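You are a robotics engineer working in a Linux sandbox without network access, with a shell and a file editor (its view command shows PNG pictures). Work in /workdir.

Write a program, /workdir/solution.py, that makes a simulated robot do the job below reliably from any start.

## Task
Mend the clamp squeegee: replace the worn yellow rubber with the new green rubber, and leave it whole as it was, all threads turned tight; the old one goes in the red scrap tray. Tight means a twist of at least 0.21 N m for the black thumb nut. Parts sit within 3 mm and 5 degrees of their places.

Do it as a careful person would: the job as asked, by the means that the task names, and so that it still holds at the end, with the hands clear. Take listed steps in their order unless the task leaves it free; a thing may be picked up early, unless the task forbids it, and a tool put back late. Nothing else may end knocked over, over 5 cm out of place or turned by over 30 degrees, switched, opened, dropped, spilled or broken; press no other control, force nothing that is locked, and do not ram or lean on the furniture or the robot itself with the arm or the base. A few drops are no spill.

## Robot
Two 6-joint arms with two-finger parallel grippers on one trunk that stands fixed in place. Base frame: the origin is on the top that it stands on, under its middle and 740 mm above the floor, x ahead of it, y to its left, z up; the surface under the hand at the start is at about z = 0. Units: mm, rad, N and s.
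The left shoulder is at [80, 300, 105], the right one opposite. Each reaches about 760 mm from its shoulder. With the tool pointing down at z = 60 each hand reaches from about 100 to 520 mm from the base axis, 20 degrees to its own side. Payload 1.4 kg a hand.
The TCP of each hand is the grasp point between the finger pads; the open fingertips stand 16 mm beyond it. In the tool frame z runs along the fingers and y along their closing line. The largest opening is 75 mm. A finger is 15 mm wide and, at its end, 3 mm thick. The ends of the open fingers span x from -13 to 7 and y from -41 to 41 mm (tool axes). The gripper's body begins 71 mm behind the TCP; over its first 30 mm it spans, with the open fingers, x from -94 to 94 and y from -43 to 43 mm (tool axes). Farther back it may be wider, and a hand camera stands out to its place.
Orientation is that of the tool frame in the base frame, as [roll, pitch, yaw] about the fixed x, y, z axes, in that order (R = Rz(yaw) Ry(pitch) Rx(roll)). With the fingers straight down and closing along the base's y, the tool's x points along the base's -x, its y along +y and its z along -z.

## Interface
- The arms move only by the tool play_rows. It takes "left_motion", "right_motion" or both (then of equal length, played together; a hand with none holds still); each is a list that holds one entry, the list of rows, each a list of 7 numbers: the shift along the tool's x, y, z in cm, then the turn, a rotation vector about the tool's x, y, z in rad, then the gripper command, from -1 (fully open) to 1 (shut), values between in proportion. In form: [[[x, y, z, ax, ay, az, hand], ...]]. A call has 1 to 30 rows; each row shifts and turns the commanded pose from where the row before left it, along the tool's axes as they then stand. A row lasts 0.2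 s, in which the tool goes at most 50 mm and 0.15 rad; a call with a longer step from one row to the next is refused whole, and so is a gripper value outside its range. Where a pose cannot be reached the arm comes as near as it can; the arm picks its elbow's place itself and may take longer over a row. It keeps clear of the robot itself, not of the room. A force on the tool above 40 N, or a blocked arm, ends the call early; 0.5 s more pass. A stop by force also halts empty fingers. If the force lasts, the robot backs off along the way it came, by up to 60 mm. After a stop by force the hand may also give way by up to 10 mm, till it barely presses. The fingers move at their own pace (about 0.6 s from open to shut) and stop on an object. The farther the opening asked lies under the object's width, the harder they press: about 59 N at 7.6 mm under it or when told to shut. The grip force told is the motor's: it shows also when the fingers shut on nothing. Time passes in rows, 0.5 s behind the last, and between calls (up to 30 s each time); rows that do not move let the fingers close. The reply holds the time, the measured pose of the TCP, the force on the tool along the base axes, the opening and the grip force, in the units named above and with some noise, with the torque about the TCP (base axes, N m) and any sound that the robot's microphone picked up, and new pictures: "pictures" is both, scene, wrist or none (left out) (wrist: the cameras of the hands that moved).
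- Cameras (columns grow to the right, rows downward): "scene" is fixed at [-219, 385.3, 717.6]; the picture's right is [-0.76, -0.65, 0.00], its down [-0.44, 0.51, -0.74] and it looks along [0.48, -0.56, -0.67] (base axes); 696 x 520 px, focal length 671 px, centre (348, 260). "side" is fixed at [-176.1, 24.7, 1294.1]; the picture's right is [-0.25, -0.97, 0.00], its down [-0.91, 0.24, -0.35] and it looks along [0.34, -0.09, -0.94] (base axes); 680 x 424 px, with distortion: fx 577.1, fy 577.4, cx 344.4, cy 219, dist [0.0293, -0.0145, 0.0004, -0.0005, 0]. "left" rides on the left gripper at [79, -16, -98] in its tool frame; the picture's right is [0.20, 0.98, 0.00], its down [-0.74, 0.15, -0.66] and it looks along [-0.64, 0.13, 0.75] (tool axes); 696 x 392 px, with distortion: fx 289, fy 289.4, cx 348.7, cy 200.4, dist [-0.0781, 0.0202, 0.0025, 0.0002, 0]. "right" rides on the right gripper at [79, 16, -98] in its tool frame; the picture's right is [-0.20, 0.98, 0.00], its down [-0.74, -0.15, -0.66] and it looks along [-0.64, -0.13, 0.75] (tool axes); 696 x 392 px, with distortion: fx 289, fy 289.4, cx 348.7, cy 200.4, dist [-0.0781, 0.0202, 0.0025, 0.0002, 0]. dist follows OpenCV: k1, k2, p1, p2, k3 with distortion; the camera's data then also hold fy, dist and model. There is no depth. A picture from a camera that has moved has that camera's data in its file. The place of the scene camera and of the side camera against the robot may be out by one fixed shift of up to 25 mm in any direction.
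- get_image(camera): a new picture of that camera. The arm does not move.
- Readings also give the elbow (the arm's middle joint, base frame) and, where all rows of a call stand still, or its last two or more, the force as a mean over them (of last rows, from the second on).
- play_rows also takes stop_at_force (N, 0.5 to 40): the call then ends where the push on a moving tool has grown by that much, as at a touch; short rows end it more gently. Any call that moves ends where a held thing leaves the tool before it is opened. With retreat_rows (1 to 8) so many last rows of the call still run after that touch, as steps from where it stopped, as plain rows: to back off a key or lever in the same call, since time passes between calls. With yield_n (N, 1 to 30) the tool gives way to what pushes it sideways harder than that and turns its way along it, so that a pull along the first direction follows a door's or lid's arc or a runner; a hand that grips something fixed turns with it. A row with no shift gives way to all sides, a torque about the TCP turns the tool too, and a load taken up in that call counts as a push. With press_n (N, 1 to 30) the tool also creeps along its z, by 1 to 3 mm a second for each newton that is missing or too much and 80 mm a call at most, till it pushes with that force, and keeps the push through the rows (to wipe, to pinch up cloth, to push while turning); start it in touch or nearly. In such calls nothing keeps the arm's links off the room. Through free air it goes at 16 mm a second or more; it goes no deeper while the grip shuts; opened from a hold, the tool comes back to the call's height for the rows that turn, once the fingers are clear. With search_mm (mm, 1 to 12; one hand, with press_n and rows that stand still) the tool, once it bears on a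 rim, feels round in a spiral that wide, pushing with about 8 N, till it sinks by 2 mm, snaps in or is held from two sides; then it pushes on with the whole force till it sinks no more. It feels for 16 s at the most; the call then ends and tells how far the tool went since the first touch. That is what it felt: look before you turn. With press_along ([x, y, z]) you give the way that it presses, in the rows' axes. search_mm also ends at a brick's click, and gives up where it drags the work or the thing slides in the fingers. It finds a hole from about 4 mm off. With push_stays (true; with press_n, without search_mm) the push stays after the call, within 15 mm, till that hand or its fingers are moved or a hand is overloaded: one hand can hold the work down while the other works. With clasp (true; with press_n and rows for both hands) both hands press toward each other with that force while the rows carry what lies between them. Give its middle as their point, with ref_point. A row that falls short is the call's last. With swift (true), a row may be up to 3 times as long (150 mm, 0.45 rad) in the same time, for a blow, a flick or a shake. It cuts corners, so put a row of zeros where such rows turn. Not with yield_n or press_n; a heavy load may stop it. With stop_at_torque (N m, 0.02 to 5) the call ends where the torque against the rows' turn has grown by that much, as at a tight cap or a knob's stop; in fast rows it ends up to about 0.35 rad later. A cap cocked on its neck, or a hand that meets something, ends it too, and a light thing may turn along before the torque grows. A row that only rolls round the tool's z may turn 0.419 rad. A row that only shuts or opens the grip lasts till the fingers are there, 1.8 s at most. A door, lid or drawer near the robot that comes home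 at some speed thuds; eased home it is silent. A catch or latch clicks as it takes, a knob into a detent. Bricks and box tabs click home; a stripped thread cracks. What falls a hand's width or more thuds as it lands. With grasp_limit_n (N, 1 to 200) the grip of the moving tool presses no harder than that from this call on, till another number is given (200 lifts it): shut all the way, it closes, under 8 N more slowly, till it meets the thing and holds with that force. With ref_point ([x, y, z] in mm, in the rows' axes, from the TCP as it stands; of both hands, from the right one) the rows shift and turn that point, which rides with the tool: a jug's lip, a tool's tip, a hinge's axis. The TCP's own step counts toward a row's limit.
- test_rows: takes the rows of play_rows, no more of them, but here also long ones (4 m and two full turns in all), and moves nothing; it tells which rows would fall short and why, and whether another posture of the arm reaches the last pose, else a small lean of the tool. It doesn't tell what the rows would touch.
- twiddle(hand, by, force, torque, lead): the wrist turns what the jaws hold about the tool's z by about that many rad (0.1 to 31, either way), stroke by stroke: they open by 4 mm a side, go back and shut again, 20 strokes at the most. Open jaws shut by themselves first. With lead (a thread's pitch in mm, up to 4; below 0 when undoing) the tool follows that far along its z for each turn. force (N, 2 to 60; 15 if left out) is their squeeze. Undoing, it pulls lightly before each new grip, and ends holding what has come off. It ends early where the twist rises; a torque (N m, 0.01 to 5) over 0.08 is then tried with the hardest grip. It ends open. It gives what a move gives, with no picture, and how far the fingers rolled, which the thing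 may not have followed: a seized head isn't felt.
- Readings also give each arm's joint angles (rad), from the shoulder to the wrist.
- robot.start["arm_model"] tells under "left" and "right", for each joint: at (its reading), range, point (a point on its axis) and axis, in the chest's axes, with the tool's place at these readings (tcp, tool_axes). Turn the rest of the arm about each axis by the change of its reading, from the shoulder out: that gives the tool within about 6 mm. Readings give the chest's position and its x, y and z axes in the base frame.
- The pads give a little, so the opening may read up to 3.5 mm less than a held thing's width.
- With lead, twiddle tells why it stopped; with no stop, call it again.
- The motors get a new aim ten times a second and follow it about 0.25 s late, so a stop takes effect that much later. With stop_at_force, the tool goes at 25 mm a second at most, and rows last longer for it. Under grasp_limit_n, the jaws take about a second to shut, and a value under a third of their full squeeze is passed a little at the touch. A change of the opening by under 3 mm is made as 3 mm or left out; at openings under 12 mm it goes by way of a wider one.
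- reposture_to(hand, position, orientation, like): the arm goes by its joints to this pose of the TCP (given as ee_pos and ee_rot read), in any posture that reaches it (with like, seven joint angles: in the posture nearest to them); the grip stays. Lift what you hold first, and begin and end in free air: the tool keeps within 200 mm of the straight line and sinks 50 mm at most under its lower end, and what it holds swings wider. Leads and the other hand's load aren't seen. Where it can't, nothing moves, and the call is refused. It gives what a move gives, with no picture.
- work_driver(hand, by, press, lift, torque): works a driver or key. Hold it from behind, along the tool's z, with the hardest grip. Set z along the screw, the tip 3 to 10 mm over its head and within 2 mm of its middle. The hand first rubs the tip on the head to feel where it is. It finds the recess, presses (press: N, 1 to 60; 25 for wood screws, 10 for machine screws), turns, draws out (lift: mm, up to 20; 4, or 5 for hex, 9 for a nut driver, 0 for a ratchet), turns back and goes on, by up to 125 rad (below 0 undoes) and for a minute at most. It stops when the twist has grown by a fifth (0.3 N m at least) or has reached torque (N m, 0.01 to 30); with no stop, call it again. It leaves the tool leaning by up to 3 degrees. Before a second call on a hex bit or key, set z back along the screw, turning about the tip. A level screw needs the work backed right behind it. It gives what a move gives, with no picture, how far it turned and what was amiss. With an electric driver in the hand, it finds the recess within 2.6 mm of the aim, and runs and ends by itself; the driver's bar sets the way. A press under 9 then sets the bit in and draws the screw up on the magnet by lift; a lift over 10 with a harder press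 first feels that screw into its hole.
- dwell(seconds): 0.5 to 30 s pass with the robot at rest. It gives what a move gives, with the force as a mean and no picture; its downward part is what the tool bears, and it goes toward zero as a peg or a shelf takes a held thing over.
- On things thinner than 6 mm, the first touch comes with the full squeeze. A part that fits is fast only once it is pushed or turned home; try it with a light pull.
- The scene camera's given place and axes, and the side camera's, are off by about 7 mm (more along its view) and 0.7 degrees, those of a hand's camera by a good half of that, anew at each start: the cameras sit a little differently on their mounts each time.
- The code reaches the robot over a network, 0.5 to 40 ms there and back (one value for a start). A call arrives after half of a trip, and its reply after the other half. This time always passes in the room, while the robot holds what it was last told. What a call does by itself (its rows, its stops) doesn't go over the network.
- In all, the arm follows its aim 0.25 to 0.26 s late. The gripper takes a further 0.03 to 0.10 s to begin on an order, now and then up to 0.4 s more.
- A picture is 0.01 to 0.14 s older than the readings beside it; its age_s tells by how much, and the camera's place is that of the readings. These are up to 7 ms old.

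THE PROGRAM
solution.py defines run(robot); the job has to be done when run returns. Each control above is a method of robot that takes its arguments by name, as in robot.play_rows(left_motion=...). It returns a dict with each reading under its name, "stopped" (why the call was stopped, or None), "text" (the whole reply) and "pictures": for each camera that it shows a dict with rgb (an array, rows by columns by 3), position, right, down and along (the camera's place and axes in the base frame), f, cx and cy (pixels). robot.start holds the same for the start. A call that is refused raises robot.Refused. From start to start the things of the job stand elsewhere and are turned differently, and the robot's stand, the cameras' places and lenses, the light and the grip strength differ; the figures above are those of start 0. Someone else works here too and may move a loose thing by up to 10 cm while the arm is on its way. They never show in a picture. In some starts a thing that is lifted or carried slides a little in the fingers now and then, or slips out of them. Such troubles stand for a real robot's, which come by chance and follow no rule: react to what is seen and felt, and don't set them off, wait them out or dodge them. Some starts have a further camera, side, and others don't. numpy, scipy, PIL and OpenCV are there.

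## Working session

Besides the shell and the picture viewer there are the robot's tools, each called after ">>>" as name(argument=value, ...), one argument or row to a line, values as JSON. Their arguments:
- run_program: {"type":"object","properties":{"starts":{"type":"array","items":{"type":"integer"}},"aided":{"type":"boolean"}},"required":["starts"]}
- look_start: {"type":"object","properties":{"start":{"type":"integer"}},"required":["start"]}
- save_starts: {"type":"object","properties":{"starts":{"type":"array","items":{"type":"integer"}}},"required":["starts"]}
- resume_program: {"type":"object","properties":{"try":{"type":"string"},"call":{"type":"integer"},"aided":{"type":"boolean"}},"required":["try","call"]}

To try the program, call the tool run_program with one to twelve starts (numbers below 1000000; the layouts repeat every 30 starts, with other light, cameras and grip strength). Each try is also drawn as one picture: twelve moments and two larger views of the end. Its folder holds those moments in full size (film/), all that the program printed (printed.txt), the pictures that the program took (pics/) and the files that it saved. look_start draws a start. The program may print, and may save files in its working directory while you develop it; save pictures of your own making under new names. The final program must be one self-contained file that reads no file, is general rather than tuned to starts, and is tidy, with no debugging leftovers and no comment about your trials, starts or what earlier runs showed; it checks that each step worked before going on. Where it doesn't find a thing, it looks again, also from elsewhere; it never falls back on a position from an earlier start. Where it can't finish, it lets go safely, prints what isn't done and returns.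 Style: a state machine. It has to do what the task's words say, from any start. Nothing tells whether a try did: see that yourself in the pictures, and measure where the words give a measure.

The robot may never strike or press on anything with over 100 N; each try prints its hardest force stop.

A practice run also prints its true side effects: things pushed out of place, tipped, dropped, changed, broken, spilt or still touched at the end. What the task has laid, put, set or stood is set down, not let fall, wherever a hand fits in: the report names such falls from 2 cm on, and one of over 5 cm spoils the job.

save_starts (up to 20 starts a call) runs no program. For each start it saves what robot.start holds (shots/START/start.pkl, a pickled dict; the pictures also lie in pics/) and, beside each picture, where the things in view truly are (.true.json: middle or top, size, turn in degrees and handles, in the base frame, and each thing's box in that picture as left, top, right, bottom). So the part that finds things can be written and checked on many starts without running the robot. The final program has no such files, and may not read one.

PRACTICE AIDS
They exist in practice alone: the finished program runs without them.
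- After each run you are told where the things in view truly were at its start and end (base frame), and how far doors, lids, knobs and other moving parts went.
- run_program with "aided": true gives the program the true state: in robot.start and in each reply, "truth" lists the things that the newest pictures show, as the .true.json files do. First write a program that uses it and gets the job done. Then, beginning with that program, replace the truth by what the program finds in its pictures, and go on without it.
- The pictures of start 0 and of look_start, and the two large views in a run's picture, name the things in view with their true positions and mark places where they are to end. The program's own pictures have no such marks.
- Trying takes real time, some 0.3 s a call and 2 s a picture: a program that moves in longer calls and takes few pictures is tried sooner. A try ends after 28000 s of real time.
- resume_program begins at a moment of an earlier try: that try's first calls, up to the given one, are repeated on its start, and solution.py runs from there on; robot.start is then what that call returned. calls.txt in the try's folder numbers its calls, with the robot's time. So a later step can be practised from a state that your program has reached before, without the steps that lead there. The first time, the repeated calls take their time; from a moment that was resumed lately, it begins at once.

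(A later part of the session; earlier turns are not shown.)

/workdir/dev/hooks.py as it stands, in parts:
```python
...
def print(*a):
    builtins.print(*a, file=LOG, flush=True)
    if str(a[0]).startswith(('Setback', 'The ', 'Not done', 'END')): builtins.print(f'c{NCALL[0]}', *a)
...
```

>>> run_program(
  starts=[5,6,7,8,9,10,12,13],
  aided=true,
)

```text
start 5: the program ran to its end; ended at 862 s after 369 calls; force stops 0; side effects: none; picture: runs/018_start5/film.png
truly, at the start (base frame, mm): new green rubber middle [277.0, 157.0, 22.0], turned 3.0 degrees; clamp bar middle [312.0, -167.0, 32.0], turned -87.0 degrees; black thumb nut middle [310.0, -107.0, 46.0], turned -87.0 degrees; black thumb nut middle [315.0, -227.0, 46.0], turned -87.0 degrees; worn yellow rubber middle [302.0, -167.0, 21.0], turned -87.0 degrees; red scrap tray top [305.0, -437.0, 13.0], turned 3.0 degrees; squeegee handle middle [350.0, -165.0, 28.0], turned -87.0 degrees; red scrap tray middle [305.0, -437.0, 20.0], turned 3.0 degrees; squeegee board middle [292.0, -168.0, 9.0], turned -87.0 degrees; squeegee leaflet middle [554.0, -144.0, 133.0], turned -87.0 degrees
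truly, at the end (base frame, mm): new green rubber middle [302.0, -168.0, 21.0], turned -88.0 degrees; clamp bar middle [312.0, -167.0, 32.0], turned -88.0 degrees; black thumb nut middle [310.0, -107.0, 46.0], turned -5.0 degrees; black thumb nut middle [314.0, -227.0, 46.0], turned -10.0 degrees; worn yellow rubber middle [304.0, -440.0, 18.0], turned -178.0 degrees; red scrap tray top [305.0, -438.0, 13.0], turned 3.0 degrees; squeegee handle middle [350.0, -166.0, 28.0], turned -88.0 degrees; red scrap tray middle [305.0, -438.0, 20.0], turned 3.0 degrees; squeegee board middle [292.0, -168.0, 9.0], turned -87.0 degrees; squeegee leaflet middle [554.0, -144.0, 133.0], turned -87.0 degrees
c294 The left nut is tight at 0.41 N m.
c360 The right nut is tight at 0.41 N m.
c369 The squeegee is mended.
c369 END DONE {}

start 6: the program ran to its end; ended at 832 s after 355 calls; force stops 0; side effects: none; picture: runs/018_start6/film.png
truly, at the start (base frame, mm): new green rubber middle [329.0, 148.0, 22.0], turned -7.0 degrees; clamp bar middle [311.0, -177.0, 32.0], turned -97.0 degrees; black thumb nut middle [318.0, -118.0, 46.0], turned -97.0 degrees; black thumb nut middle [304.0, -237.0, 46.0], turned -97.0 degrees; worn yellow rubber middle [301.0, -176.0, 21.0], turned -97.0 degrees; red scrap tray top [259.0, -443.0, 13.0], turned -7.0 degrees; squeegee handle middle [348.0, -182.0, 28.0], turned -97.0 degrees; squeegee leaflet middle [557.0, -212.0, 133.0], turned -93.0 degrees; squeegee board middle [291.0, -175.0, 9.0], turned -97.0 degrees; red scrap tray middle [259.0, -443.0, 20.0], turned -7.0 degrees
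truly, at the end (base frame, mm): new green rubber middle [301.0, -177.0, 21.0], turned -98.0 degrees; clamp bar middle [311.0, -177.0, 32.0], turned -97.0 degrees; black thumb nut middle [318.0, -118.0, 46.0], turned -8.0 degrees; black thumb nut middle [303.0, -237.0, 46.0], turned -24.0 degrees; worn yellow rubber middle [259.0, -443.0, 18.0], turned 173.0 degrees; red scrap tray top [259.0, -443.0, 13.0], turned -7.0 degrees; squeegee handle middle [348.0, -182.0, 28.0], turned -97.0 degrees; squeegee leaflet middle [557.0, -212.0, 133.0], turned -93.0 degrees; squeegee board middle [291.0, -175.0, 9.0], turned -97.0 degrees; red scrap tray middle [259.0, -443.0, 20.0], turned -7.0 degrees
c283 The left nut is tight at 0.35 N m.
c346 The right nut is tight at 0.39 N m.
c355 The squeegee is mended.
c355 END DONE {}

start 7: the program ran to its end; ended at 809 s after 349 calls; force stops 0; side effects: none; picture: runs/018_start7/film.png
truly, at the start (base frame, mm): new green rubber middle [310.0, 125.0, 22.0], turned -6.0 degrees; clamp bar middle [296.0, -200.0, 32.0], turned -96.0 degrees; black thumb nut middle [302.0, -140.0, 46.0], turned -96.0 degrees; black thumb nut middle [289.0, -260.0, 46.0], turned -96.0 degrees; worn yellow rubber middle [286.0, -199.0, 21.0], turned -96.0 degrees; red scrap tray top [248.0, -467.0, 13.0], turned -6.0 degrees; squeegee handle middle [333.0, -204.0, 28.0], turned -96.0 degrees; squeegee leaflet middle [549.0, -228.0, 133.0], turned -94.0 degrees; squeegee board middle [276.0, -198.0, 9.0], turned -96.0 degrees; red scrap tray middle [248.0, -467.0, 20.0], turned -6.0 degrees
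truly, at the end (base frame, mm): new green rubber middle [286.0, -197.0, 21.0], turned -97.0 degrees; clamp bar middle [297.0, -199.0, 32.0], turned -97.0 degrees; black thumb nut middle [303.0, -139.0, 46.0], turned -9.0 degrees; black thumb nut middle [289.0, -258.0, 46.0], turned -20.0 degrees; worn yellow rubber middle [248.0, -467.0, 18.0], turned 174.0 degrees; red scrap tray top [247.0, -467.0, 13.0], turned -6.0 degrees; squeegee handle middle [333.0, -203.0, 28.0], turned -97.0 degrees; squeegee leaflet middle [549.0, -228.0, 133.0], turned -94.0 degrees; squeegee board middle [276.0, -198.0, 9.0], turned -96.0 degrees; red scrap tray middle [247.0, -467.0, 20.0], turned -6.0 degrees
c279 The left nut is tight at 0.42 N m.
c340 The right nut is tight at 0.46 N m.
c349 The squeegee is mended.
c349 END DONE {}

start 8: the program ran to its end; ended at 402 s after 175 calls; force stops 0; side effects: none; picture: runs/018_start8/film.png
truly, at the start (base frame, mm): new green rubber middle [331.0, 189.0, 22.0], turned 2.0 degrees; clamp bar middle [363.0, -135.0, 32.0], turned -88.0 degrees; black thumb nut middle [361.0, -75.0, 46.0], turned -88.0 degrees; black thumb nut middle [365.0, -195.0, 46.0], turned -88.0 degrees; worn yellow rubber middle [353.0, -135.0, 21.0], turned -88.0 degrees; red scrap tray top [353.0, -405.0, 13.0], turned 2.0 degrees; red scrap tray middle [353.0, -405.0, 20.0], turned 2.0 degrees; squeegee handle middle [401.0, -133.0, 28.0], turned -88.0 degrees; squeegee board middle [343.0, -135.0, 9.0], turned -88.0 degrees; squeegee leaflet middle [608.0, -150.0, 133.0], turned -85.0 degrees
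truly, at the end (base frame, mm): new green rubber middle [331.0, 189.0, 22.0], turned 2.0 degrees; clamp bar middle [350.0, -299.0, 15.0], turned -178.0 degrees; black thumb nut middle [258.0, -41.0, 17.0], turned 130.0 degrees; black thumb nut middle [293.0, -183.0, 17.0], turned -65.0 degrees; worn yellow rubber middle [352.0, -405.0, 18.0], turned -178.0 degrees; red scrap tray top [353.0, -405.0, 13.0], turned 2.0 degrees; red scrap tray middle [353.0, -405.0, 20.0], turned 2.0 degrees; squeegee handle middle [400.0, -133.0, 28.0], turned -88.0 degrees; squeegee board middle [343.0, -136.0, 9.0], turned -88.0 degrees; squeegee leaflet middle [608.0, -150.0, 133.0], turned -85.0 degrees
c163 Setback (put the new rubber on the studs): there is no room for the new rubber
c164 Setback (put the new rubber on the studs): there is no room for the new rubber
c165 Setback (put the new rubber on the studs): there is no room for the new rubber
c166 Setback (put the new rubber on the studs): there is no room for the new rubber
c167 Setback (put the new rubber on the studs): there is no room for the new rubber
c168 Setback (put the new rubber on the studs): there is no room for the new rubber
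c169 Setback (put the new rubber on the studs): there is no room for the new rubber
c170 Setback (put the new rubber on the studs): there is no room for the new rubber
c171 Setback (put the new rubber on the studs): there is no room for the new rubber
c175 Not done: put the new rubber on the studs; put the clamp bar back; start the right nut; start the left nut; tighten the left nut; tighten the right nut; check the mended squeegee
c175 END FAILED {'FIT_NEW': 9}

start 9: the program ran to its end; ended at 414 s after 184 calls; force stops 0; side effects: none; picture: runs/018_start9/film.png
truly, at the start (base frame, mm): new green rubber middle [291.0, 209.0, 22.0], turned 4.0 degrees; clamp bar middle [334.0, -114.0, 32.0], turned -86.0 degrees; black thumb nut middle [330.0, -54.0, 46.0], turned -86.0 degrees; black thumb nut middle [338.0, -174.0, 46.0], turned -86.0 degrees; worn yellow rubber middle [324.0, -115.0, 21.0], turned -86.0 degrees; red scrap tray top [333.0, -385.0, 13.0], turned 4.0 degrees; red scrap tray middle [333.0, -385.0, 20.0], turned 4.0 degrees; squeegee handle middle [371.0, -111.0, 28.0], turned -86.0 degrees; squeegee board middle [314.0, -116.0, 9.0], turned -86.0 degrees; squeegee leaflet middle [578.0, -2.0, 133.0], turned -90.0 degrees
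truly, at the end (base frame, mm): new green rubber middle [198.0, 63.0, 14.0], turned -86.0 degrees; clamp bar middle [326.0, -280.0, 15.0], turned -176.0 degrees; black thumb nut middle [263.0, -107.0, 17.0], turned -71.0 degrees; black thumb nut middle [268.0, -166.0, 17.0], turned -65.0 degrees; worn yellow rubber middle [333.0, -385.0, 18.0], turned -176.0 degrees; red scrap tray top [333.0, -385.0, 13.0], turned 4.0 degrees; red scrap tray middle [333.0, -385.0, 20.0], turned 4.0 degrees; squeegee handle middle [370.0, -112.0, 28.0], turned -86.0 degrees; squeegee board middle [314.0, -116.0, 9.0], turned -86.0 degrees; squeegee leaflet middle [578.0, -2.0, 133.0], turned -90.0 degrees
c171 Setback (put the new rubber on the studs): the new rubber does not come to rest
c175 Setback (empty the hands): the new rubber does not come to rest
c179 Setback (empty the hands): the new rubber does not come to rest
c179 Setback (empty the hands): there is no room for the new rubber
c179 Setback (empty the hands): there is no room for the new rubber
c179 Setback (empty the hands): there is no room for the new rubber
c179 Setback (empty the hands): there is no room for the new rubber
c179 Setback (empty the hands): there is no room for the new rubber
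c179 Setback (empty the hands): there is no room for the new rubber
c179 Setback (let go and report): there is no room for the new rubber
c184 Not done: put the new rubber on the studs; put the clamp bar back; start the right nut; start the left nut; tighten the left nut; tighten the right nut; check the mended squeegee
c184 END FAILED {'FIT_NEW': 9}

start 10: the program ran to its end; ended at 638 s after 296 calls; force stops 0; side effects: none; picture: runs/018_start10/film.png
truly, at the start (base frame, mm): new green rubber middle [260.0, 222.0, 22.0], turned 5.0 degrees; clamp bar middle [305.0, -100.0, 32.0], turned -85.0 degrees; black thumb nut middle [301.0, -40.0, 46.0], turned -85.0 degrees; black thumb nut middle [310.0, -160.0, 46.0], turned -85.0 degrees; worn yellow rubber middle [295.0, -101.0, 21.0], turned -85.0 degrees; red scrap tray top [307.0, -371.0, 13.0], turned 5.0 degrees; red scrap tray middle [307.0, -371.0, 20.0], turned 5.0 degrees; squeegee handle middle [343.0, -97.0, 28.0], turned -85.0 degrees; squeegee board middle [285.0, -102.0, 9.0], turned -85.0 degrees; squeegee leaflet middle [556.0, -84.0, 133.0], turned -88.0 degrees
truly, at the end (base frame, mm): new green rubber middle [183.0, 83.0, 14.0], turned -75.0 degrees; clamp bar middle [298.0, -265.0, 15.0], turned -176.0 degrees; black thumb nut middle [235.0, -92.0, 17.0], turned -68.0 degrees; black thumb nut middle [240.0, -153.0, 17.0], turned -65.0 degrees; worn yellow rubber middle [307.0, -371.0, 18.0], turned -175.0 degrees; red scrap tray top [307.0, -371.0, 13.0], turned 5.0 degrees; red scrap tray middle [307.0, -371.0, 20.0], turned 5.0 degrees; squeegee handle middle [342.0, -98.0, 28.0], turned -85.0 degrees; squeegee board middle [285.0, -102.0, 9.0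], turned -85.0 degrees; squeegee leaflet middle [556.0, -84.0, 133.0], turned -88.0 degrees
c168 Setback (put the new rubber on the studs): the new rubber is not in the fingers
c186 Setback (put the new rubber on the studs): the new rubber is not in the fingers
c204 Setback (put the new rubber on the studs): the new rubber is not in the fingers
c222 Setback (put the new rubber on the studs): the new rubber is not in the fingers
c240 Setback (put the new rubber on the studs): the new rubber is not in the fingers
c258 Setback (put the new rubber on the studs): the new rubber is not in the fingers
c281 Setback (put the new rubber on the studs): the new rubber does not come to rest
c286 Setback (empty the hands): the new rubber does not come to rest
c291 Setback (empty the hands): the new rubber does not come to rest
c291 Setback (let go and report): there is no room for the new rubber
c296 Not done: put the new rubber on the studs; put the clamp bar back; start the right nut; start the left nut; tighten the left nut; tighten the right nut; check the mended squeegee
c296 END FAILED {'FIT_NEW': 9}

start 12: the program ran to its end; ended at 477 s after 230 calls; force stops 1, the hardest at 45 N; side effects: squeegee rubber is still touched; picture: runs/018_start12/film.png
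truly, at the start (base frame, mm): new green rubber middle [262.0, 221.0, 22.0], turned 6.0 degrees; clamp bar middle [314.0, -101.0, 32.0], turned -84.0 degrees; black thumb nut middle [308.0, -41.0, 46.0], turned -84.0 degrees; black thumb nut middle [320.0, -161.0, 46.0], turned -84.0 degrees; worn yellow rubber middle [304.0, -102.0, 21.0], turned -84.0 degrees; red scrap tray top [320.0, -372.0, 13.0], turned 6.0 degrees; red scrap tray middle [320.0, -372.0, 20.0], turned 6.0 degrees; squeegee handle middle [351.0, -97.0, 28.0], turned -84.0 degrees; squeegee board middle [294.0, -103.0, 9.0], turned -84.0 degrees; squeegee leaflet middle [576.0, -57.0, 133.0], turned -85.0 degrees
truly, at the end (base frame, mm): new green rubber middle [262.0, 209.0, 31.0], turned 3.0 degrees; clamp bar middle [312.0, -268.0, 15.0], turned -175.0 degrees; black thumb nut middle [243.0, -94.0, 17.0], turned -67.0 degrees; black thumb nut middle [249.0, -156.0, 17.0], turned -57.0 degrees; worn yellow rubber middle [320.0, -372.0, 18.0], turned -175.0 degrees; red scrap tray top [320.0, -372.0, 13.0], turned 6.0 degrees; squeegee board middle [294.0, -103.0, 9.0], turned -84.0 degrees; squeegee handle middle [350.0, -96.0, 28.0], turned -84.0 degrees; squeegee leaflet middle [576.0, -57.0, 133.0], turned -85.0 degrees
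c172 Setback (put the new rubber on the studs): the new rubber is not where it was
c193 Setback (put the new rubber on the studs): the new rubber does not come up
c197 Setback (empty the hands): the new rubber does not come up
c201 Setback (empty the hands): the new rubber does not come up
c205 Setback (empty the hands): the new rubber does not come up
c209 Setback (empty the hands): the new rubber does not come up
c213 Setback (empty the hands): the new rubber does not come up
c217 Setback (empty the hands): the new rubber does not come up
c221 Setback (empty the hands): the new rubber does not come up
c225 Setback (let go and report): the new rubber does not come up
c227 Setback (let go and report): the right arm stopped in row 16 (right hand): the force on the tool passed its limit at 45 N (the readings are from after the stop) (forearm on the other arm); the commanded pose is now the measured one
c230 Not done: put the new rubber on the studs; put the clamp bar back; start the right nut; start the left nut; tighten the left nut; tighten the right nut; check the mended squeegee
c230 END FAILED {'FIT_NEW': 9}

start 13: the program ran to its end; ended at 869 s after 370 calls; force stops 0; side effects: none; picture: runs/018_start13/film.png
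truly, at the start (base frame, mm): new green rubber middle [323.0, 200.0, 22.0], turned -3.0 degrees; clamp bar middle [328.0, -125.0, 32.0], turned -93.0 degrees; black thumb nut middle [331.0, -65.0, 46.0], turned -93.0 degrees; black thumb nut middle [325.0, -185.0, 46.0], turned -93.0 degrees; worn yellow rubber middle [318.0, -125.0, 21.0], turned -93.0 degrees; red scrap tray top [295.0, -394.0, 13.0], turned -3.0 degrees; red scrap tray middle [295.0, -394.0, 20.0], turned -3.0 degrees; squeegee handle middle [365.0, -127.0, 28.0], turned -93.0 degrees; squeegee leaflet middle [585.0, -182.0, 133.0], turned -89.0 degrees; squeegee board middle [308.0, -124.0, 9.0], turned -93.0 degrees
truly, at the end (base frame, mm): new green rubber middle [317.0, -125.0, 21.0], turned -93.0 degrees; clamp bar middle [327.0, -126.0, 32.0], turned -93.0 degrees; black thumb nut middle [330.0, -65.0, 46.0], turned -8.0 degrees; black thumb nut middle [324.0, -185.0, 46.0], turned -15.0 degrees; worn yellow rubber middle [294.0, -394.0, 18.0], turned 177.0 degrees; red scrap tray top [295.0, -394.0, 13.0], turned -3.0 degrees; red scrap tray middle [295.0, -394.0, 20.0], turned -3.0 degrees; squeegee handle middle [365.0, -127.0, 28.0], turned -93.0 degrees; squeegee leaflet middle [585.0, -182.0, 133.0], turned -89.0 degrees; squeegee board middle [307.0, -124.0, 9.0], turned -93.0 degrees
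c300 The left nut is tight at 0.35 N m.
c361 The right nut is tight at 0.37 N m.
c370 The squeegee is mended.
c370 END DONE {}
```

```bash
cd /workdir/runs; cat > ../dev/seg.sh <<'E'
#!/bin/bash
# seg.sh RUN FROM TO THING
awk -v a=" c$2 " -v b=" c$3 " 'index($0,a){p=1} p{print} index($0,b){exit}' /workdir/runs/$1/log.txt | python3 -c "
import sys,re
for l in sys.stdin:
    if l.startswith('     T'): print('     T',*re.findall(r'(?:$4)[^(]*\([^)]*\)',l))
    else: print(l.rstrip()[:${W:-200}])"
E
chmod +x ../dev/seg.sh; ../dev/seg.sh 018_start9 157 176 new; echo; ../dev/seg.sh 018_start10 152 172 new
```

```text
347 c157 r scrap_old/set_down (-25.0 -270.0 36.0 | -0.0 -0.0 0.3) d (-0.1 1.4 0.5 | -0.0 0.1 0.1) F [-0.3 -0.3 -0.8] Mz 0.02 w 48.3 18.0
348 c158 r scrap_old/set_down (-24.6 -270.3 28.3 | -0.1 -0.0 0.3) d (0.3 1.1 2.8 | -0.1 0.1 0.1) F [0.5 0.1 4.2] Mz 0.02 w 48.3 18.2
  #45 (-25.2 -271.2 28.6 | 0.1 -0.1 -0.0) B:0.99 H:0.63 T:0.70 old:0.89 bar:0.97 s5 load(-19.6 -281.2 13.1 | -0.0 0.0 -90.1) in(-0.0 0.6 1.0 | -0.1 -0.0 -0.0) H(-0.1 -0.4 -0.0 | -0.0 0.0 -0.1)
     T new (-20 324 22 y90 t0)
350 c159 r set_down/release (-24.8 -273.3 28.8 | -0.8 -0.3 -0.0) d (0.7 -1.1 3.0 | -1.0 -0.1 0.1) F [ 0.8 -1.   3.8] Mz -0.04 w 64.3 0.1
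352 c160 r release/travel (-25.6 -271.8 83.4 | -0.6 -0.2 -0.0) d (-0.1 0.5 3.4 | -0.6 -0.2 0.1) F [-1.2 -0.1 -1.4] Mz 0.01 w 64.3 0.1
  #46 (-25.6 -272.1 83.0 | -0.6 -0.2 -0.0) B:0.99 H:0.79 T:0.96 old:0.98 bar:0.97 s1
     T new (-20 324 22 y90 t0)
===== FIT_NEW call 160
359 c161 r pick/travel (-47.2 322.9 86.5 | -9.2 4.6 -179.6) d (1.8 0.2 7.4 | -0.2 0.3 -0.1) F [-0.8 -0.4  0.1] Mz -0.06 w 64.3 0.1
  #47 (-45.7 317.9 80.8 | -7.3 5.2 -179.9) B:0.99 new:0.97 s20
     T new (-20 324 22 y90 t0)
363 c162 r pick/align (-43.5 326.4 58.7 | -7.5 3.5 -179.8) d (-2.0 -2.5 3.2 | -0.8 0.2 -0.1) F [ 0.2 -0.2  0.4] Mz -0.04 w 64.3 0.0
  #48 (-45.7 328.8 57.9 | -7.5 3.8 -179.4) B:1.00 new:0.95 s14
     T new (-20 324 22 y90 t0)
366 c163 r pick/align (-46.9 322.9 44.9 | -5.5 2.5 -179.6) d (1.6 2.0 -10.0 | 1.0 -0.6 0.0) F [-0.6  0.8 -0.1] Mz 0.02 w 64.3 0.0
  #49 (-46.8 321.9 42.8 | -5.3 2.4 -179.5) B:0.98 new:0.95 s11
     T new (-20 324 22 y90 t0)
370 c164 r pick/align (-45.1 324.4 56.7 | -6.9 3.2 -179.6) d (-0.2 -0.2 1.5 | -0.2 0.0 -0.0) F [-0.8 -0.4  0.4] Mz 0.01 w 64.3 0.1
  #50 (-45.2 324.8 58.1 | -7.0 3.3 -179.5) B:0.99 new:1.00 s3
     T new (-20 324 22 y90 t0)
373 c165 r pick/align (-45.9 324.8 33.9 | -4.9 2.6 -179.4) d (0.5 -0.3 0.6 | 0.1 0.2 0.1) F [-0.7  0.6  0.3] Mz -0.01 w 64.3 0.0
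  #51 (-45.9 325.1 32.9 | -4.9 2.6 -179.2) B:0.99 new:0.98 s5
     T new (-20 324 22 y90 t0)
375 c166 r fetch/pick (-46.7 324.5 27.6 | -4.4 2.2 -179.2) d (1.3 0.8 -4.8 | 0.5 -0.2 0.1) F [-0.2 -0.2  0.5] Mz -0.02 w 48.5 17.1
  #52 (-46.7 324.3 27.5 | -4.4 2.2 -179.2) B:0.98 new:0.85 s2 load(-21.8 335.1 17.0 | -0.2 0.1 90.3) in(-0.5 -29.6 4.2 | 1.9 4.5 -0.4) H(0.1 0.1 -0.0 | -0.0 0.0 -0.2)
     T new (-21 324 22 y91 t0)
377 c167 r carry/lift (-48.3 320.7 33.6 | -4.2 2.0 -179.2) d (3.0 4.6 -6.6 | 1.3 -0.7 0.1) F [-0.6  0.2 -1. ] Mz -0.03 w 48.5 17.5
  #53 (-48.1 320.4 33.1 | -4.2 2.0 -179.2) B:0.93 new:0.89 s1 load(-24.0 331.2 22.1 | -0.1 0.3 90.3) in(-0.3 -28.9 4.0 | 1.8 4.5 -0.4) H(0.1 0.1 -0.0 | -0.0 0.0 -0.2)
     T new (-24 320 27 y91 t0)
382 c168 r park/carry (-108.6 170.3 37.4 | -4.4 1.5 90.3) d (1.2 -1.8 -4.7 | 0.1 -0.4 -0.1) F [-0.6  1.1 -1.4] Mz 0.02 w 48.5 17.8
  #54 (-109.0 172.1 38.8 | -4.4 0.9 90.1) B:0.99 H:0.98 new:0.88 s6 load(-97.9 148.5 26.6 | 1.3 0.0 -0.1) in(0.1 -28.4 3.1 | 2.2 4.5 -0.2) H(-0.1 -0.5 -0.0 | -0.0 0.0 0.1)
     T new (-109 147 32 y0 t1)
384 c169 r park/set_down (-112.0 170.5 30.0 | -4.4 1.6 90.3) d (1.6 0.6 2.5 | 0.1 -0.6 0.1) F [ 0.9  0.3 -0.3] Mz 0.0 w 48.5 17.2
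385 c170 r park/set_down (-111.9 171.2 27.5 | -4.5 1.5 90.3) d (2.0 -0.0 10.0 | -0.0 -0.7 0.1) F [0.2 2.1 4.6] Mz -0.03 w 48.5 17.3
  #55 (-110.2 170.2 28.0 | -4.5 1.5 90.0) B:1.00 H:0.96 new:0.90 s8 load(-99.7 145.9 17.2 | 0.3 -0.1 -0.5) in(-0.4 -29.0 4.2 | 1.7 4.5 -0.4) H(-0.1 -0.1 -0.0 | -0.0 0.0 0.2)
     T new (-110 144 21 y0 t1)
386 c171 r park/set_down (-110.5 170.3 27.9 | -4.7 1.5 90.0) d (0.9 -1.8 14.2 | -0.2 -0.8 -0.2) F [ 0.7  1.5 10.8] Mz -0.01 w 48.5 17.6
  #56 (-110.2 170.4 28.1 | -4.8 1.4 90.0) B:1.00 H:1.00 new:0.91 s1 load(-99.7 145.8 17.5 | 0.4 -0.3 -0.4) in(-0.5 -29.3 4.4 | 1.8 4.4 -0.4) H(-0.1 -0.1 -0.0 | -0.0 0.0 0.2)
     T new (-110 144 21 y0 t1)
Setback (put the new rubber on the studs): the new rubber does not come to rest
===== RECOVER call 171
389 c172 r park/carry (-81.2 200.1 37.9 | -4.5 1.4 90.3) d (0.7 0.9 -3.6 | -0.0 -0.4 -0.1) F [-0.3 -1.  -1.7] Mz -0.04 w 48.5 17.3
  #57 (-83.0 201.1 37.6 | -4.4 1.4 90.6) B:0.90 new:0.89 s5 load(-71.7 177.3 25.6 | 1.0 -0.0 0.4) in(0.1 -28.6 3.2 | 2.3 4.3 -0.2) H(-0.1 -0.1 -0.0 | -0.0 0.0 0.2)
     T new (-84 176 30 y0 t1)
390 c173 r park/set_down (-80.9 200.7 28.1 | -4.2 2.0 90.1) d (1.6 -0.2 0.6 | 0.2 -0.4 -0.1) F [1.1 1.7 4. ] Mz -0.04 w 48.5 17.7
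392 c174 r park/set_down (-81.0 200.8 27.6 | -4.4 1.8 90.1) d (1.3 -0.8 10.1 | -0.1 -0.6 -0.1) F [0.  2.6 7.9] Mz -0.01 w 48.5 17.9
  #58 (-81.4 200.9 27.9 | -4.4 1.8 90.2) B:1.00 new:0.94 s4 load(-71.0 176.5 17.3 | -0.0 -0.1 -0.3) in(-0.5 -29.1 4.3 | 1.7 4.3 -0.4) H(-0.1 -0.1 -0.0 | -0.0 0.0 0.2)
     T new (-82 175 21 y0 t0)
393 c175 r park/set_down (-81.6 200.9 27.9 | -4.4 1.6 90.1) d (1.2 -0.5 14.4 | -0.1 -0.7 -0.1) F [-0.8  2.3  9.6] Mz -0.04 w 48.5 17.5
  #59 (-81.4 200.7 27.9 | -4.5 1.6 90.1) B:1.00 new:0.93 s0 load(-71.0 176.2 17.4 | 0.2 -0.2 -0.3) in(-0.5 -29.2 4.5 | 1.8 4.3 -0.4) H(-0.1 -0.1 -0.0 | -0.0 0.0 0.2)
     T new (-82 175 21 y0 t1)
Setback (empty the hands): the new rubber does not come to rest
===== RECOVER call 175
395 c176 r park/carry (-125.5 213.1 30.3 | -3.8 2.3 90.9) d (-1.1 0.8 -11.2 | 0.5 0.4 0.5) F [-0.5  0.7 -0.7] Mz -0.01 w 48.5 17.6

331 c152 r scrap_old/carry (-26.2 -271.8 47.3 | -0.0 0.3 -0.5) d (-0.4 -0.3 -0.4 | -0.0 -0.1 -0.5) F [ 0.9 -0.4 -0.4] Mz 0.01 w 48.5 16.7
  #40 (-23.4 -269.5 47.8 | 0.7 -0.4 -0.4) B:1.00 H:0.71 T:0.56 old:0.91 bar:0.97 s15 load(-17.1 -279.4 31.9 | 0.6 0.6 -90.4) in(-0.0 1.2 0.7 | 0.1 -0.0 -0.0) H(-0.3 -1.0 0.0 | 0.0 0.0 0.0)
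     T new (-17 325 22 y90 t0)
  #41 (-23.6 -269.6 47.8 | 0.7 -0.4 -0.4) B:1.00 H:0.67 T:0.56 old:0.92 bar:0.97 s0 load(-17.4 -279.4 32.0 | 0.6 0.8 -90.4) in(-0.0 1.2 0.8 | 0.1 0.0 -0.0) H(-0.3 -0.9 0.0 | 0.0 0.0 0.0)
     T new (-17 325 22 y90 t0)
334 c153 r scrap_old/set_down (-25.8 -270.2 35.4 | 0.3 0.1 0.5) d (-0.3 1.0 -0.3 | 0.3 -0.0 0.4) F [-0.6  0.7  0.2] Mz -0.02 w 48.5 16.3
335 c154 r scrap_old/set_down (-25.0 -270.8 28.5 | 0.2 -0.2 0.5) d (0.5 0.5 2.8 | 0.3 -0.3 0.4) F [0.8 0.6 2.2] Mz -0.01 w 48.5 16.5
  #42 (-25.1 -271.3 28.8 | 0.2 -0.2 0.4) B:1.00 H:0.60 T:0.70 old:0.89 bar:1.00 s1 load(-18.9 -281.2 13.0 | 0.0 0.1 -89.7) in(0.0 1.2 0.7 | -0.1 -0.1 -0.0) H(-0.3 -0.9 -0.0 | 0.0 0.0 0.0)
     T new (-17 325 22 y90 t0)
336 c155 r set_down/release (-25.4 -270.2 28.8 | 0.4 0.1 0.6) d (0.2 1.5 2.8 | 0.4 -0.0 0.6) F [-0.3  0.7  2.1] Mz 0.0 w 64.3 0.1
339 c156 r release/travel (-24.3 -271.7 83.1 | 0.2 -0.5 0.8) d (1.4 0.0 3.1 | 0.2 -0.5 0.8) F [0.5 0.  0.1] Mz -0.02 w 64.4 0.1
  #43 (-24.5 -270.9 82.5 | 0.3 -0.4 0.9) B:0.96 H:0.80 T:0.96 old:0.97 bar:0.99 s2
     T new (-17 325 22 y90 t0)
===== FIT_NEW call 156
   TEXT ['right hand out of reach, approached as far as the arm can: row 27 (row 27: the arm would meet the other arm; short by 8.0 mm and 0.052 rad)']
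345 c157 r pick/travel (-40.5 277.8 82.1 | -4.0 0.6 165.4) d (-3.9 46.2 9.1 | 5.0 -0.5 -15.7) F [-1.3 -2.9 -1.3] Mz -0.02 w 64.4 0.1
  #44 (-37.5 273.4 78.3 | -2.8 1.6 165.1) B:0.99 new:0.97 s13
     T new (-17 325 22 y90 t0)
   TEXT ['right hand out of reach, approached as far as the arm can: row 1 (row 1: the arm would meet the other arm; short by 8.0 mm and 0.035 rad)']
346 c158 r pick/align (-37.5 273.4 78.3 | -2.8 1.6 165.1) d (-7.7 48.8 28.2 | 3.9 0.9 -15.7) F [-0.6 -2.1  0. ] Mz 0.0 w 64.4 0.0
  #45 (-37.6 273.4 78.4 | -2.8 1.7 165.1) B:0.99 new:0.98 s0
     T new (-17 325 22 y90 t0)
   TEXT ['right hand out of reach, approached as far as the arm can: row 1 (row 1: the arm would meet the other arm; short by 12.0 mm and 0.052 rad)']
347 c159 r pick/align (-37.6 273.4 78.4 | -2.8 1.7 165.1) d (-7.5 48.7 28.3 | 3.9 0.9 -15.8) F [-0.6 -2.2 -0.7] Mz 0.01 w 64.4 0.1
  #46 (-37.7 273.5 78.4 | -2.8 1.7 165.1) B:0.99 new:0.98 s0
     T new (-17 325 22 y90 t0)
   TEXT ['right hand out of reach, approached as far as the arm can: row 1 (row 1: the arm would meet the other arm; short by 11.0 mm and 0.052 rad)']
348 c160 r pick/align (-37.7 273.5 78.4 | -2.8 1.7 165.1) d (-7.5 48.7 28.3 | 3.9 0.9 -15.8) F [ 0.  -1.7 -0.7] Mz -0.02 w 64.4 0.0
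  #47 (-37.7 273.4 78.4 | -2.8 1.7 165.1) B:0.99 new:0.99 s0
     T new (-17 325 22 y90 t0)
   TEXT ['right hand out of reach, approached as far as the arm can: row 1 (row 1: the arm would meet the other arm; short by 11.0 mm and 0.052 rad)']
349 c161 r pick/align (-37.7 273.4 78.4 | -2.8 1.7 165.1) d (-7.4 48.7 28.3 | 3.9 1.0 -15.8) F [ 0.2 -1.3  0. ] Mz -0.02 w 64.4 0.1
  #48 (-37.7 273.4 78.4 | -2.8 1.8 165.1) B:0.99 new:0.98 s0
     T new (-17 325 22 y90 t0)
   TEXT ['right hand out of reach, approached as far as the arm can: row 1 (row 1: the arm would meet the other arm; short by 10.0 mm and 0.052 rad)']
350 c162 r pick/align (-37.7 273.4 78.4 | -2.8 1.8 165.1) d (-7.4 48.7 28.3 | 3.9 1.0 -15.8) F [-0.1 -2.1 -0.9] Mz 0.0 w 64.4 0.0
  #49 (-37.7 273.4 78.4 | -2.8 1.8 165.1) B:0.99 new:0.99 s0
     T new (-17 325 22 y90 t0)
   TEXT ['right hand out of reach, approached as far as the arm can: row 1 (row 1: the arm would meet the other arm; short by 11.0 mm and 0.035 rad)']
351 c163 r pick/align (-37.7 273.4 78.4 | -2.8 1.8 165.1) d (-7.9 47.9 48.8 | 2.1 1.2 -15.6) F [-0.2 -1.6 -1.3] Mz -0.01 w 64.4 0.0
  #50 (-37.8 273.4 78.4 | -2.8 1.8 165.1) B:0.99 new:0.98 s0
     T new (-17 325 22 y90 t0)
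   TEXT ['right hand out of reach, approached as far as the arm can: row 1 (row 1: the arm would meet the other arm; short by 11.0 mm and 0.035 rad)']
352 c164 r pick/align (-37.8 273.4 78.4 | -2.8 1.8 165.1) d (-7.9 47.9 48.8 | 2.1 1.2 -15.6) F [-0.6 -2.3 -0.5] Mz -0.01 w 64.4 0.1
  #51 (-37.8 273.5 78.3 | -2.8 1.8 165.1) B:0.99 new:0.98 s0
     T new (-17 325 22 y90 t0)
   TEXT ['right hand out of reach, approached as far as the arm can: row 1 (row 1: the arm would meet the other arm; short by 11.0 mm and 0.035 rad)']
353 c165 r pick/align (-37.8 273.5 78.3 | -2.8 1.8 165.1) d (-7.9 47.9 48.7 | 2.1 1.2 -15.6) F [-0.6 -2.7 -0.7] Mz 0.0 w 64.4 0.1
  #52 (-37.8 273.4 78.4 | -2.8 1.8 165.1) B:0.99 new:0.98 s0
     T new (-17 325 22 y90 t0)
   TEXT ['right hand out of reach, approached as far as the arm can: row 1 (row 1: the arm would meet the other arm; short by 11.0 mm and 0.035 rad)']
354 c166 r pick/align (-37.8 273.4 78.4 | -2.8 1.8 165.1) d (-7.9 47.9 48.8 | 2.1 1.2 -15.6) F [ 0.4 -1.1 -1.2] Mz 0.0 w 64.4 0.1
  #53 (-37.8 273.4 78.4 | -2.8 1.8 165.1) B:0.99 new:0.97 s0
     T new (-17 325 22 y90 t0)
   TEXT ['right hand out of reach, approached as far as the arm can: row 1 (row 1: the arm would meet the other arm; short by 12.0 mm and 0.035 rad)']
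355 c167 r pick/align (-37.8 273.4 78.4 | -2.8 1.8 165.1) d (-7.9 47.9 48.8 | 2.1 1.2 -15.6) F [ 0.4 -2.3  0.3] Mz 0.02 w 64.4 0.1
  #54 (-37.8 273.4 78.4 | -2.8 1.8 165.1) B:0.99 new:0.98 s0
     T new (-17 325 22 y90 t0)
360 c168 r fetch/pick (-37.4 276.7 75.8 | -2.9 2.1 165.6) d (-5.4 17.6 16.1 | 0.7 0.7 -5.9) F [-0.  -0.5 -0.1] Mz -0.01 w 0.0 25.9
Setback (put the new rubber on the studs): the new rubber is not in the fingers
===== RECOVER call 168
361 c169 r empty_hand/open_and_rise (-38.2 274.2 70.0 | -1.9 2.0 165.5) d (-4.8 20.6 10.4 | 1.8 0.7 -5.9) F [ 0.3  0.9 -0. ] Mz 0.03 w 40.0 0.1
364 c170 r empty_hand/open_and_rise (-39.7 251.0 90.1 | -1.5 2.7 159.7) d (-4.7 22.2 11.2 | 1.6 0.8 -5.9) F [1.2 1.8 0.1] Mz -0.02 w 40.0 0.1
===== FIT_NEW call 170
370 c171 r withdraw/travel (74.4 -206.6 123.0 | -1.7 4.2 -2.9) d (0.3 -0.7 6.3 | -0.2 0.1 -0.2) F [-2.  -1.2 -0.6] Mz -0.02 w 40.0 0.1
372 c172 l find/travel (-21.1 334.9 123.9 | -0.4 0.3 -25.8) d (-0.7 -1.0 -1.1 | -0.4 0.3 0.0) F [0.2 0.5 0.3] Mz -0.01 w 75.0 0.0
```

```bash
cd /workdir/runs && ../dev/seg.sh 018_start12 160 195 new | grep -v "^  #"; echo;  W=150 ../dev/seg.sh 018_start8 148 158 blac
```

```text
355 c160 r scrap_old/carry (-24.4 -271.0 46.2 | 0.7 0.1 -0.3) d (-0.2 1.0 -1.3 | 0.5 0.2 -0.4) F [-0.6 -0.1  0.3] Mz -0.02 w 48.3 16.5
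     T new (-18 326 22 y90 t0)
     T new (-18 326 22 y90 t0)
357 c161 r scrap_old/set_down (-23.8 -270.9 36.0 | 0.0 -0.3 0.0) d (-0.0 1.0 0.1 | -0.0 -0.2 -0.2) F [ 0.1  0.4 -0.3] Mz 0.01 w 48.3 16.3
359 c162 r scrap_old/set_down (-23.9 -271.2 29.1 | -0.1 -0.6 0.0) d (-0.1 0.6 3.3 | -0.1 -0.4 -0.2) F [-0.7 -0.4  2.7] Mz 0.0 w 48.3 15.8
     T new (-18 326 22 y90 t0)
360 c163 r set_down/release (-24.0 -272.2 28.6 | 0.1 -0.5 0.0) d (-0.1 0.1 2.7 | -0.0 -0.3 0.1) F [-0.2  0.   1.3] Mz -0.01 w 64.3 0.0
363 c164 r release/travel (-24.0 -271.8 83.0 | -0.1 -0.6 -0.1) d (-0.1 0.6 3.0 | -0.1 -0.6 -0.0) F [-0.1 -0.4  0.5] Mz -0.04 w 64.3 0.1
     T new (-18 326 22 y90 t0)
===== FIT_NEW call 164
   TEXT ['right hand out of reach, approached as far as the arm can: row 28 (row 28: the arm would meet the other arm; short by 4.0 mm and 0.017 rad)']
369 c165 r pick/travel (-63.3 292.8 79.5 | -5.3 1.9 173.6) d (3.7 32.0 5.2 | 4.0 -1.0 -7.4) F [-0.6 -4.  -1.1] Mz 0.02 w 64.3 0.0
     T new (-18 326 22 y90 t0)
   TEXT ['right hand out of reach, approached as far as the arm can: row 1 (row 1: the arm would meet the other arm; short by 8.0 mm and 0.035 rad)']
370 c166 r pick/align (-61.2 291.2 75.5 | -4.2 2.7 173.2) d (0.2 31.0 24.0 | 2.6 0.7 -7.5) F [-1.1 -2.5 -0.8] Mz -0.02 w 64.3 0.0
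     T new (-18 326 22 y90 t0)
   TEXT ['right hand out of reach, approached as far as the arm can: row 1 (row 1: the arm would meet the other arm; short by 10.0 mm and 0.035 rad)']
371 c167 r pick/align (-61.5 291.4 75.4 | -4.2 2.8 173.3) d (0.6 30.8 23.9 | 2.6 0.8 -7.5) F [-0.7 -1.9 -1. ] Mz -0.02 w 64.3 0.0
     T new (-18 326 22 y90 t0)
   TEXT ['right hand out of reach, approached as far as the arm can: row 1 (row 1: the arm would meet the other arm; short by 10.0 mm and 0.035 rad)']
372 c168 r pick/align (-61.6 291.4 75.3 | -4.1 2.8 173.3) d (0.7 30.8 23.7 | 2.6 0.8 -7.5) F [-0.9 -1.4 -0.8] Mz 0.03 w 64.3 0.0
     T new (-18 326 22 y90 t0)
   TEXT ['right hand out of reach, approached as far as the arm can: row 1 (row 1: the arm would meet the other arm; short by 10.0 mm and 0.035 rad)']
373 c169 r pick/align (-61.6 291.5 75.3 | -4.1 2.8 173.3) d (0.7 30.8 23.7 | 2.6 0.8 -7.5) F [-0.1 -2.3  0.1] Mz 0.04 w 64.3 0.1
     T new (-18 326 22 y90 t0)
   TEXT ['right hand out of reach, approached as far as the arm can: row 1 (row 1: the arm would meet the other arm; short by 9.0 mm and 0.035 rad)']
374 c170 r pick/align (-61.6 291.8 75.4 | -4.1 2.9 173.8) d (0.7 30.5 23.8 | 2.6 0.8 -7.1) F [0.6 0.1 0.1] Mz -0.02 w 64.3 0.0
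     T new (-18 326 22 y90 t0)
378 c171 r pick/align (-61.2 311.0 40.7 | -3.6 2.4 177.4) d (0.8 13.1 8.6 | 1.2 0.6 -3.3) F [0.  1.5 1.9] Mz 0.02 w 64.3 0.0
     T new (-18 326 22 y90 t0)
381 c172 r pick/align (-59.3 318.8 38.6 | -4.8 2.1 178.9) d (-0.8 5.5 5.8 | 0.0 0.2 -1.7) F [-0.6  0.9  2.1] Mz 0.02 w 64.3 0.0
     T new (-18 329 29 y89 t22)
Setback (put the new rubber on the studs): the new rubber is not where it was
===== RECOVER call 172
   TEXT ['right hand out of reach, approached as far as the arm can: row 3 (row 3: the arm would meet the other arm; short by 4.0 mm and 0.0 rad)']
383 c173 r empty_hand/open_and_rise (-58.7 315.0 45.2 | -4.8 2.3 178.4) d (1.3 8.5 -33.8 | 3.3 -1.1 -1.0) F [ 0.1  0.8 -0.4] Mz 0.0 w 64.3 0.0
===== FIT_NEW call 173
   TEXT ['right hand out of reach, approached as far as the arm can: row 1 (row 1: the arm would meet the other arm; short by 25.0 mm and 0.035 rad)']
   TEXT ['right hand out of reach, approached as far as the arm can: row 1 (row 1: joint 4 at its end (1 is at the shoulder); short by 18.0 mm and 0.105 rad)']
385 c175 r withdraw/travel (-58.7 315.0 45.2 | -4.8 2.3 178.4) d (-178.3 507.8 -52.6 | -7.4 2.0 -175.2) F [ 0.7  0.2 -0.4] Mz 0.01 w 64.3 0.1
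   TEXT ['left hand out of reach, approached as far as the arm can: row 5 (row 5: the arm would meet the other arm; short by 8.0 mm and 0.052 rad)']
386 c176 l find/travel (55.5 356.2 118.3 | 0.3 0.6 -31.7) d (-8.4 105.8 -1.7 | 0.3 0.6 37.1) F [0.4 0.2 1.3] Mz 0.0 w 75.1 0.1
     T new (-18 326 22 y89 t0)
388 c177 l withdraw/travel (137.3 417.6 119.3 | -0.3 0.3 2.8) d (13.3 31.9 0.4 | 0.1 -1.0 8.7) F [-1.9  0.1 -0.9] Mz 0.0 w 75.1 0.0
   TEXT ['right hand out of reach, approached as far as the arm can: row 1 (row 1: the arm would meet the other arm; short by 30.0 mm and 0.052 rad)']
389 c178 r pick/travel (-59.4 311.8 46.9 | -4.1 2.1 178.4) d (1.9 16.6 -30.5 | 4.5 -1.4 -2.5) F [ 1.3 -0.4  0.4] Mz -0.02 w 64.3 0.1
     T new (-18 326 22 y89 t0)
393 c179 r pick/align (-59.5 313.4 47.3 | -4.3 2.2 178.5) d (-0.4 12.2 -6.6 | 2.2 -0.4 -2.2) F [ 0.  -1.7 -0.7] Mz -0.03 w 64.3 0.0
     T new (-18 326 22 y89 t0)
   TEXT ['right hand out of reach, approached as far as the arm can: row 1 (row 1: the arm would meet the other arm; short by 4.0 mm and 0.017 rad)']
394 c180 r pick/align (-60.0 313.6 48.1 | -4.3 2.3 179.1) d (0.0 12.1 -5.8 | 2.3 -0.4 -1.6) F [0.6 2.2 0.4] Mz -0.03 w 64.3 0.0
     T new (-18 326 22 y89 t0)
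   TEXT ['right hand out of reach, approached as far as the arm can: row 1 (row 1: the arm would meet the other arm; short by 9.0 mm and 0.035 rad)']
395 c181 r pick/align (-60.0 313.3 47.4 | -4.2 2.2 179.0) d (-0.2 12.3 -6.4 | 2.3 -0.5 -1.7) F [0.5 0.7 0.2] Mz 0.03 w 64.3 0.1
     T new (-18 326 22 y89 t0)
   TEXT ['right hand out of reach, approached as far as the arm can: row 1 (row 1: the arm would meet the other arm; short by 8.0 mm and 0.035 rad)']
396 c182 r pick/align (-60.1 313.5 47.7 | -4.2 2.3 179.1) d (-0.1 12.1 -6.2 | 2.3 -0.4 -1.6) F [-0.3  0.9  1. ] Mz 0.02 w 64.3 0.1
     T new (-18 326 22 y89 t0)
   TEXT ['right hand out of reach, approached as far as the arm can: row 1 (row 1: the arm would meet the other arm; short by 8.0 mm and 0.035 rad)']
396 c183 r pick/align (-60.1 313.6 47.7 | -4.2 2.3 179.1) d (-0.1 12.1 -6.2 | 2.3 -0.4 -1.6) F [-0.2 -0.6  0.3] Mz 0.02 w 64.3 0.0
     T new (-18 326 22 y89 t0)
400 c184 r pick/align (-58.6 325.0 31.2 | -4.8 2.1 179.6) d (-1.9 0.2 -2.2 | -0.0 0.1 -0.9) F [ 0.8 -0.6 -0.2] Mz 0.0 w 64.3 0.1
     T new (-18 326 22 y89 t0)
403 c185 r pick/align (-57.1 327.1 31.9 | -5.4 2.3 180.0) d (-3.2 -1.9 -1.6 | -0.7 0.3 -0.6) F [-0.2 -2.3 -0.6] Mz -0.02 w 64.3 0.0
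     T new (-18 326 22 y89 t0)
   TEXT ['right hand out of reach, approached as far as the arm can: row 2 (row 2: the arm would meet the other arm; short by 9.0 mm and 0.035 rad)']
404 c186 r pick/align (-55.0 332.0 31.6 | -6.7 2.7 179.8) d (-0.3 6.0 -4.2 | 1.2 -0.3 -0.5) F [1.  2.6 0.2] Mz 0.0 w 64.3 0.4
     T new (-18 326 22 y89 t0)
   TEXT ['right hand out of reach, approached as far as the arm can: row 1 (row 1: the arm would meet the other arm; short by 7.0 mm and 0.035 rad)']
405 c187 r pick/align (-54.9 331.5 30.5 | -6.4 2.7 179.9) d (-5.3 -6.1 -3.5 | -1.6 0.6 -0.5) F [0.8 1.3 0.5] Mz 0.01 w 64.3 0.7
     T new (-18 326 22 y89 t0)
   TEXT ['right hand out of reach, approached as far as the arm can: row 1 (row 1: the arm would meet the other arm; short by 14.0 mm and 0.052 rad)']
406 c188 r pick/align (-54.7 331.7 30.8 | -6.5 2.6 179.9) d (-1.0 5.5 -4.8 | 1.2 -0.3 -0.3) F [0.4 1.3 0.5] Mz -0.01 w 64.3 0.5
     T new (-18 326 22 y89 t0)
408 c189 r fetch/pick (-55.4 328.5 30.0 | -5.8 2.8 179.6) d (0.2 6.7 -3.3 | 1.4 0.1 -0.5) F [ 0.9 -0.6  0.4] Mz 0.02 w 49.0 16.9
     T new (-18 328 22 y88 t0)
   TEXT ['right hand out of reach, approached as far as the arm can: row 2 (row 2: the arm would meet the other arm; short by 3.0 mm and 0.0 rad)']
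410 c190 r carry/lift (-55.6 327.9 30.1 | -5.6 2.3 179.6) d (1.1 8.0 -12.4 | 1.9 -0.5 -0.6) F [ 0.9  0.1 -0.8] Mz 0.01 w 49.0 15.8
     T new (-19 328 22 y88 t1)
411 c191 r carry/lift (-56.4 328.1 29.5 | -5.7 2.3 179.7) d (1.8 9.6 -22.8 | 2.6 -0.9 -0.6) F [ 1.  -0.9 -0.4] Mz 0.02 w 49.0 16.1
     T new (-19 328 22 y88 t0)
413 c192 r carry/lift (-56.1 328.1 29.5 | -5.7 2.3 179.7) d (2.6 11.4 -32.2 | 3.3 -1.2 -0.7) F [ 0.3 -0.7 -0.3] Mz 0.03 w 49.0 16.1
     T new (-19 328 22 y88 t0)
415 c193 r carry/lift (-56.1 328.2 29.6 | -5.7 2.3 179.7) d (3.4 13.3 -41.5 | 4.1 -1.5 -0.8) F [ 1.5 -0.7 -0.9] Mz 0.01 w 49.0 16.0
     T new (-19 328 22 y88 t0)
Setback (put the new rubber on the studs): the new rubber does not come up
===== RECOVER call 193
416 c194 r carry/lift (-56.1 328.1 29.5 | -5.6 2.3 179.7) d (4.4 15.6 -50.8 | 5.0 -1.9 -1.0) F [ 0.2 -0.9  0. ] Mz -0.02 w 49.0 16.3
     T new (-19 328 22 y88 t0)
418 c195 r carry/lift (-56.1 328.1 29.5 | -5.6 2.3 179.7) d (5.6 18.2 -60.1 | 5.9 -2.2 -1.1) F [ 0.3 -1.5  0.1] Mz 0.01 w 49.0 15.9

321 c148 r park/set_down (-24.9 -163.7 33.1 | -0.3 0.4 -0.2) d (-0.2 1.0 0.1 | 0.3 0.1 -0.1) F [-0.6  0.3 -1.6] Mz 0.02 w 27.5 51.8
322 c149 r park/set_down (-23.6 -163.8 25.6 | -0.3 0.2 -0.3) d (1.1 0.8 2.6 | 0.3 -0.2 -0.2) F [0.  0.8 1. ] Mz 0.01 w 27.5 51.9
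  #36 (-23.6 -164.4 25.9 | -0.2 0.2 -0.4) B:0.27! H:0.52 T:0.70 old:0.80 bar:0.89 n0:0.00 s4 load(-19.4 -164.4 10.0 | -0.5 -0.1 -90.6) in(-0.1 -0.7 1.
     T blac(-71 14 17 y14 t0) blac(-72 -46 17 y23 t0)
324 c150 r set_down/release (-23.8 -164.4 25.9 | -0.4 0.2 -0.4) d (0.9 0.8 2.6 | 0.2 -0.2 -0.1) F [-0.7 -0.1  0.4] Mz -0.02 w 43.5 0.0
326 c151 r release/travel (-22.2 -165.1 82.5 | 0.2 -0.3 -0.1) d (2.6 0.1 2.5 | 0.2 -0.3 0.1) F [ 1.2  0.3 -0.1] Mz 0.0 w 43.5 0.1
  #37 (-22.5 -164.5 82.2 | 0.2 -0.2 0.0) B:0.99 H:0.88 T:0.70 old:0.84 bar:0.97 n0:0.00 s1
     T blac(-71 14 17 y14 t0) blac(-72 -46 17 y23 t0)
===== SCRAP_OLD call 151
328 c152 r find/travel (-20.1 -273.2 127.4 | -0.3 0.1 -22.3) d (0.4 -1.2 2.4 | -0.3 0.1 -0.3) F [ 0.4 -0.3 -0.2] Mz 0.05 w 74.5 0.0
  #38 (-18.6 -272.2 126.8 | -0.0 0.1 -22.2) B:0.98 H:0.45 T:0.94 bar:1.00 s6
     T blac(-71 14 17 y14 t0) blac(-72 -46 17 y23 t0)
333 c153 r pick/travel (-11.4 -4.9 82.1 | -0.5 -0.1 90.0) d (0.5 0.8 2.1 | -0.5 -0.1 -0.1) F [-0.6 -0.4 -0.3] Mz -0.01 w 64.4 0.1
  #39 (-10.6 -9.0 82.5 | -0.7 0.7 89.6) B:0.98 H:0.88 old:0.74 n0:1.00 n1:1.00 s11
     T blac(-71 14 17 y14 t0) blac(-72 -46 17 y23 t0)
337 c154 r pick/align (-11.6 -5.7 54.1 | 0.2 0.1 90.0) d (-0.5 1.2 -1.4 | 0.2 0.1 -0.1) F [-1.1  0.  -1.3] Mz 0.03 w 64.4 0.2
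  #40 (-11.6 -4.7 53.9 | 0.2 0.1 90.2) B:0.98 H:0.72 old:0.74 n0:1.00 n1:0.00! s2
     T blac(-102 98 17 y218 t180) blac(-72 -46 17 y23 t0)
341 c155 r pick/align (-11.1 -5.8 34.4 | 0.3 0.1 90.0) d (-0.6 0.8 0.9 | 0.3 0.1 -0.0) F [-0.6 -0.6  0. ] Mz 0.01 w 64.4 0.1
  #41 (-11.0 -6.2 34.2 | 0.3 0.1 90.0) B:1.00 H:0.94 old:0.75 n0:1.00 n1:0.00! s1
     T blac(-102 98 17 y218 t180) blac(-72 -46 17 y23 t0)
342 c156 r fetch/pick (-10.2 -5.8 34.7 | 0.1 0.1 90.0) d (0.1 -0.5 1.0 | -0.1 -0.0 -0.0) F [-0.2 -0.3  0.2] Mz -0.03 w 48.1 18.3
  #42 (-10.2 -5.4 35.0 | 0.1 0.0 90.0) B:0.99 H:0.88 old:0.75 n0:1.00 n1:0.00! s1 load(-0.3 -0.8 17.5 | -0.2 0.1 0.0) in(-0.1 -0.3 -0.9 | -0.2 -0.1 -0
     T blac(-102 98 17 y218 t180) blac(-72 -46 17 y23 t0)
346 c157 r carry/lift (-10.1 -6.2 68.3 | 0.4 0.2 90.0) d (-0.7 -0.6 -3.6 | 0.2 0.2 -0.0) F [ 0.7  0.1 -0.8] Mz 0.01 w 48.1 18.6
  #43 (-10.2 -5.8 68.1 | 0.4 0.2 90.0) B:0.97 H:0.88 old:0.76 n0:1.00 n1:0.00! s1 load(-0.3 -1.1 50.4 | -0.2 0.3 0.1) in(0.1 -0.2 -1.2 | 0.0 -0.1 0.1)
     T blac(-102 98 17 y218 t180) blac(-72 -46 17 y23 t0)
  #44 RISES [0.18 0.03] B:0.97 H:0.81 old:0.76 n0:1.00 n1:0.00!
354 c158 r scrap_old/carry (-23.0 -273.4 47.6 | 0.3 -0.1 0.0) d (1.2 -1.6 -1.1 | 0.3 -0.1 0.0) F [ 0.   0.2 -0.1] Mz 0.0 w 48.1 18.7
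```

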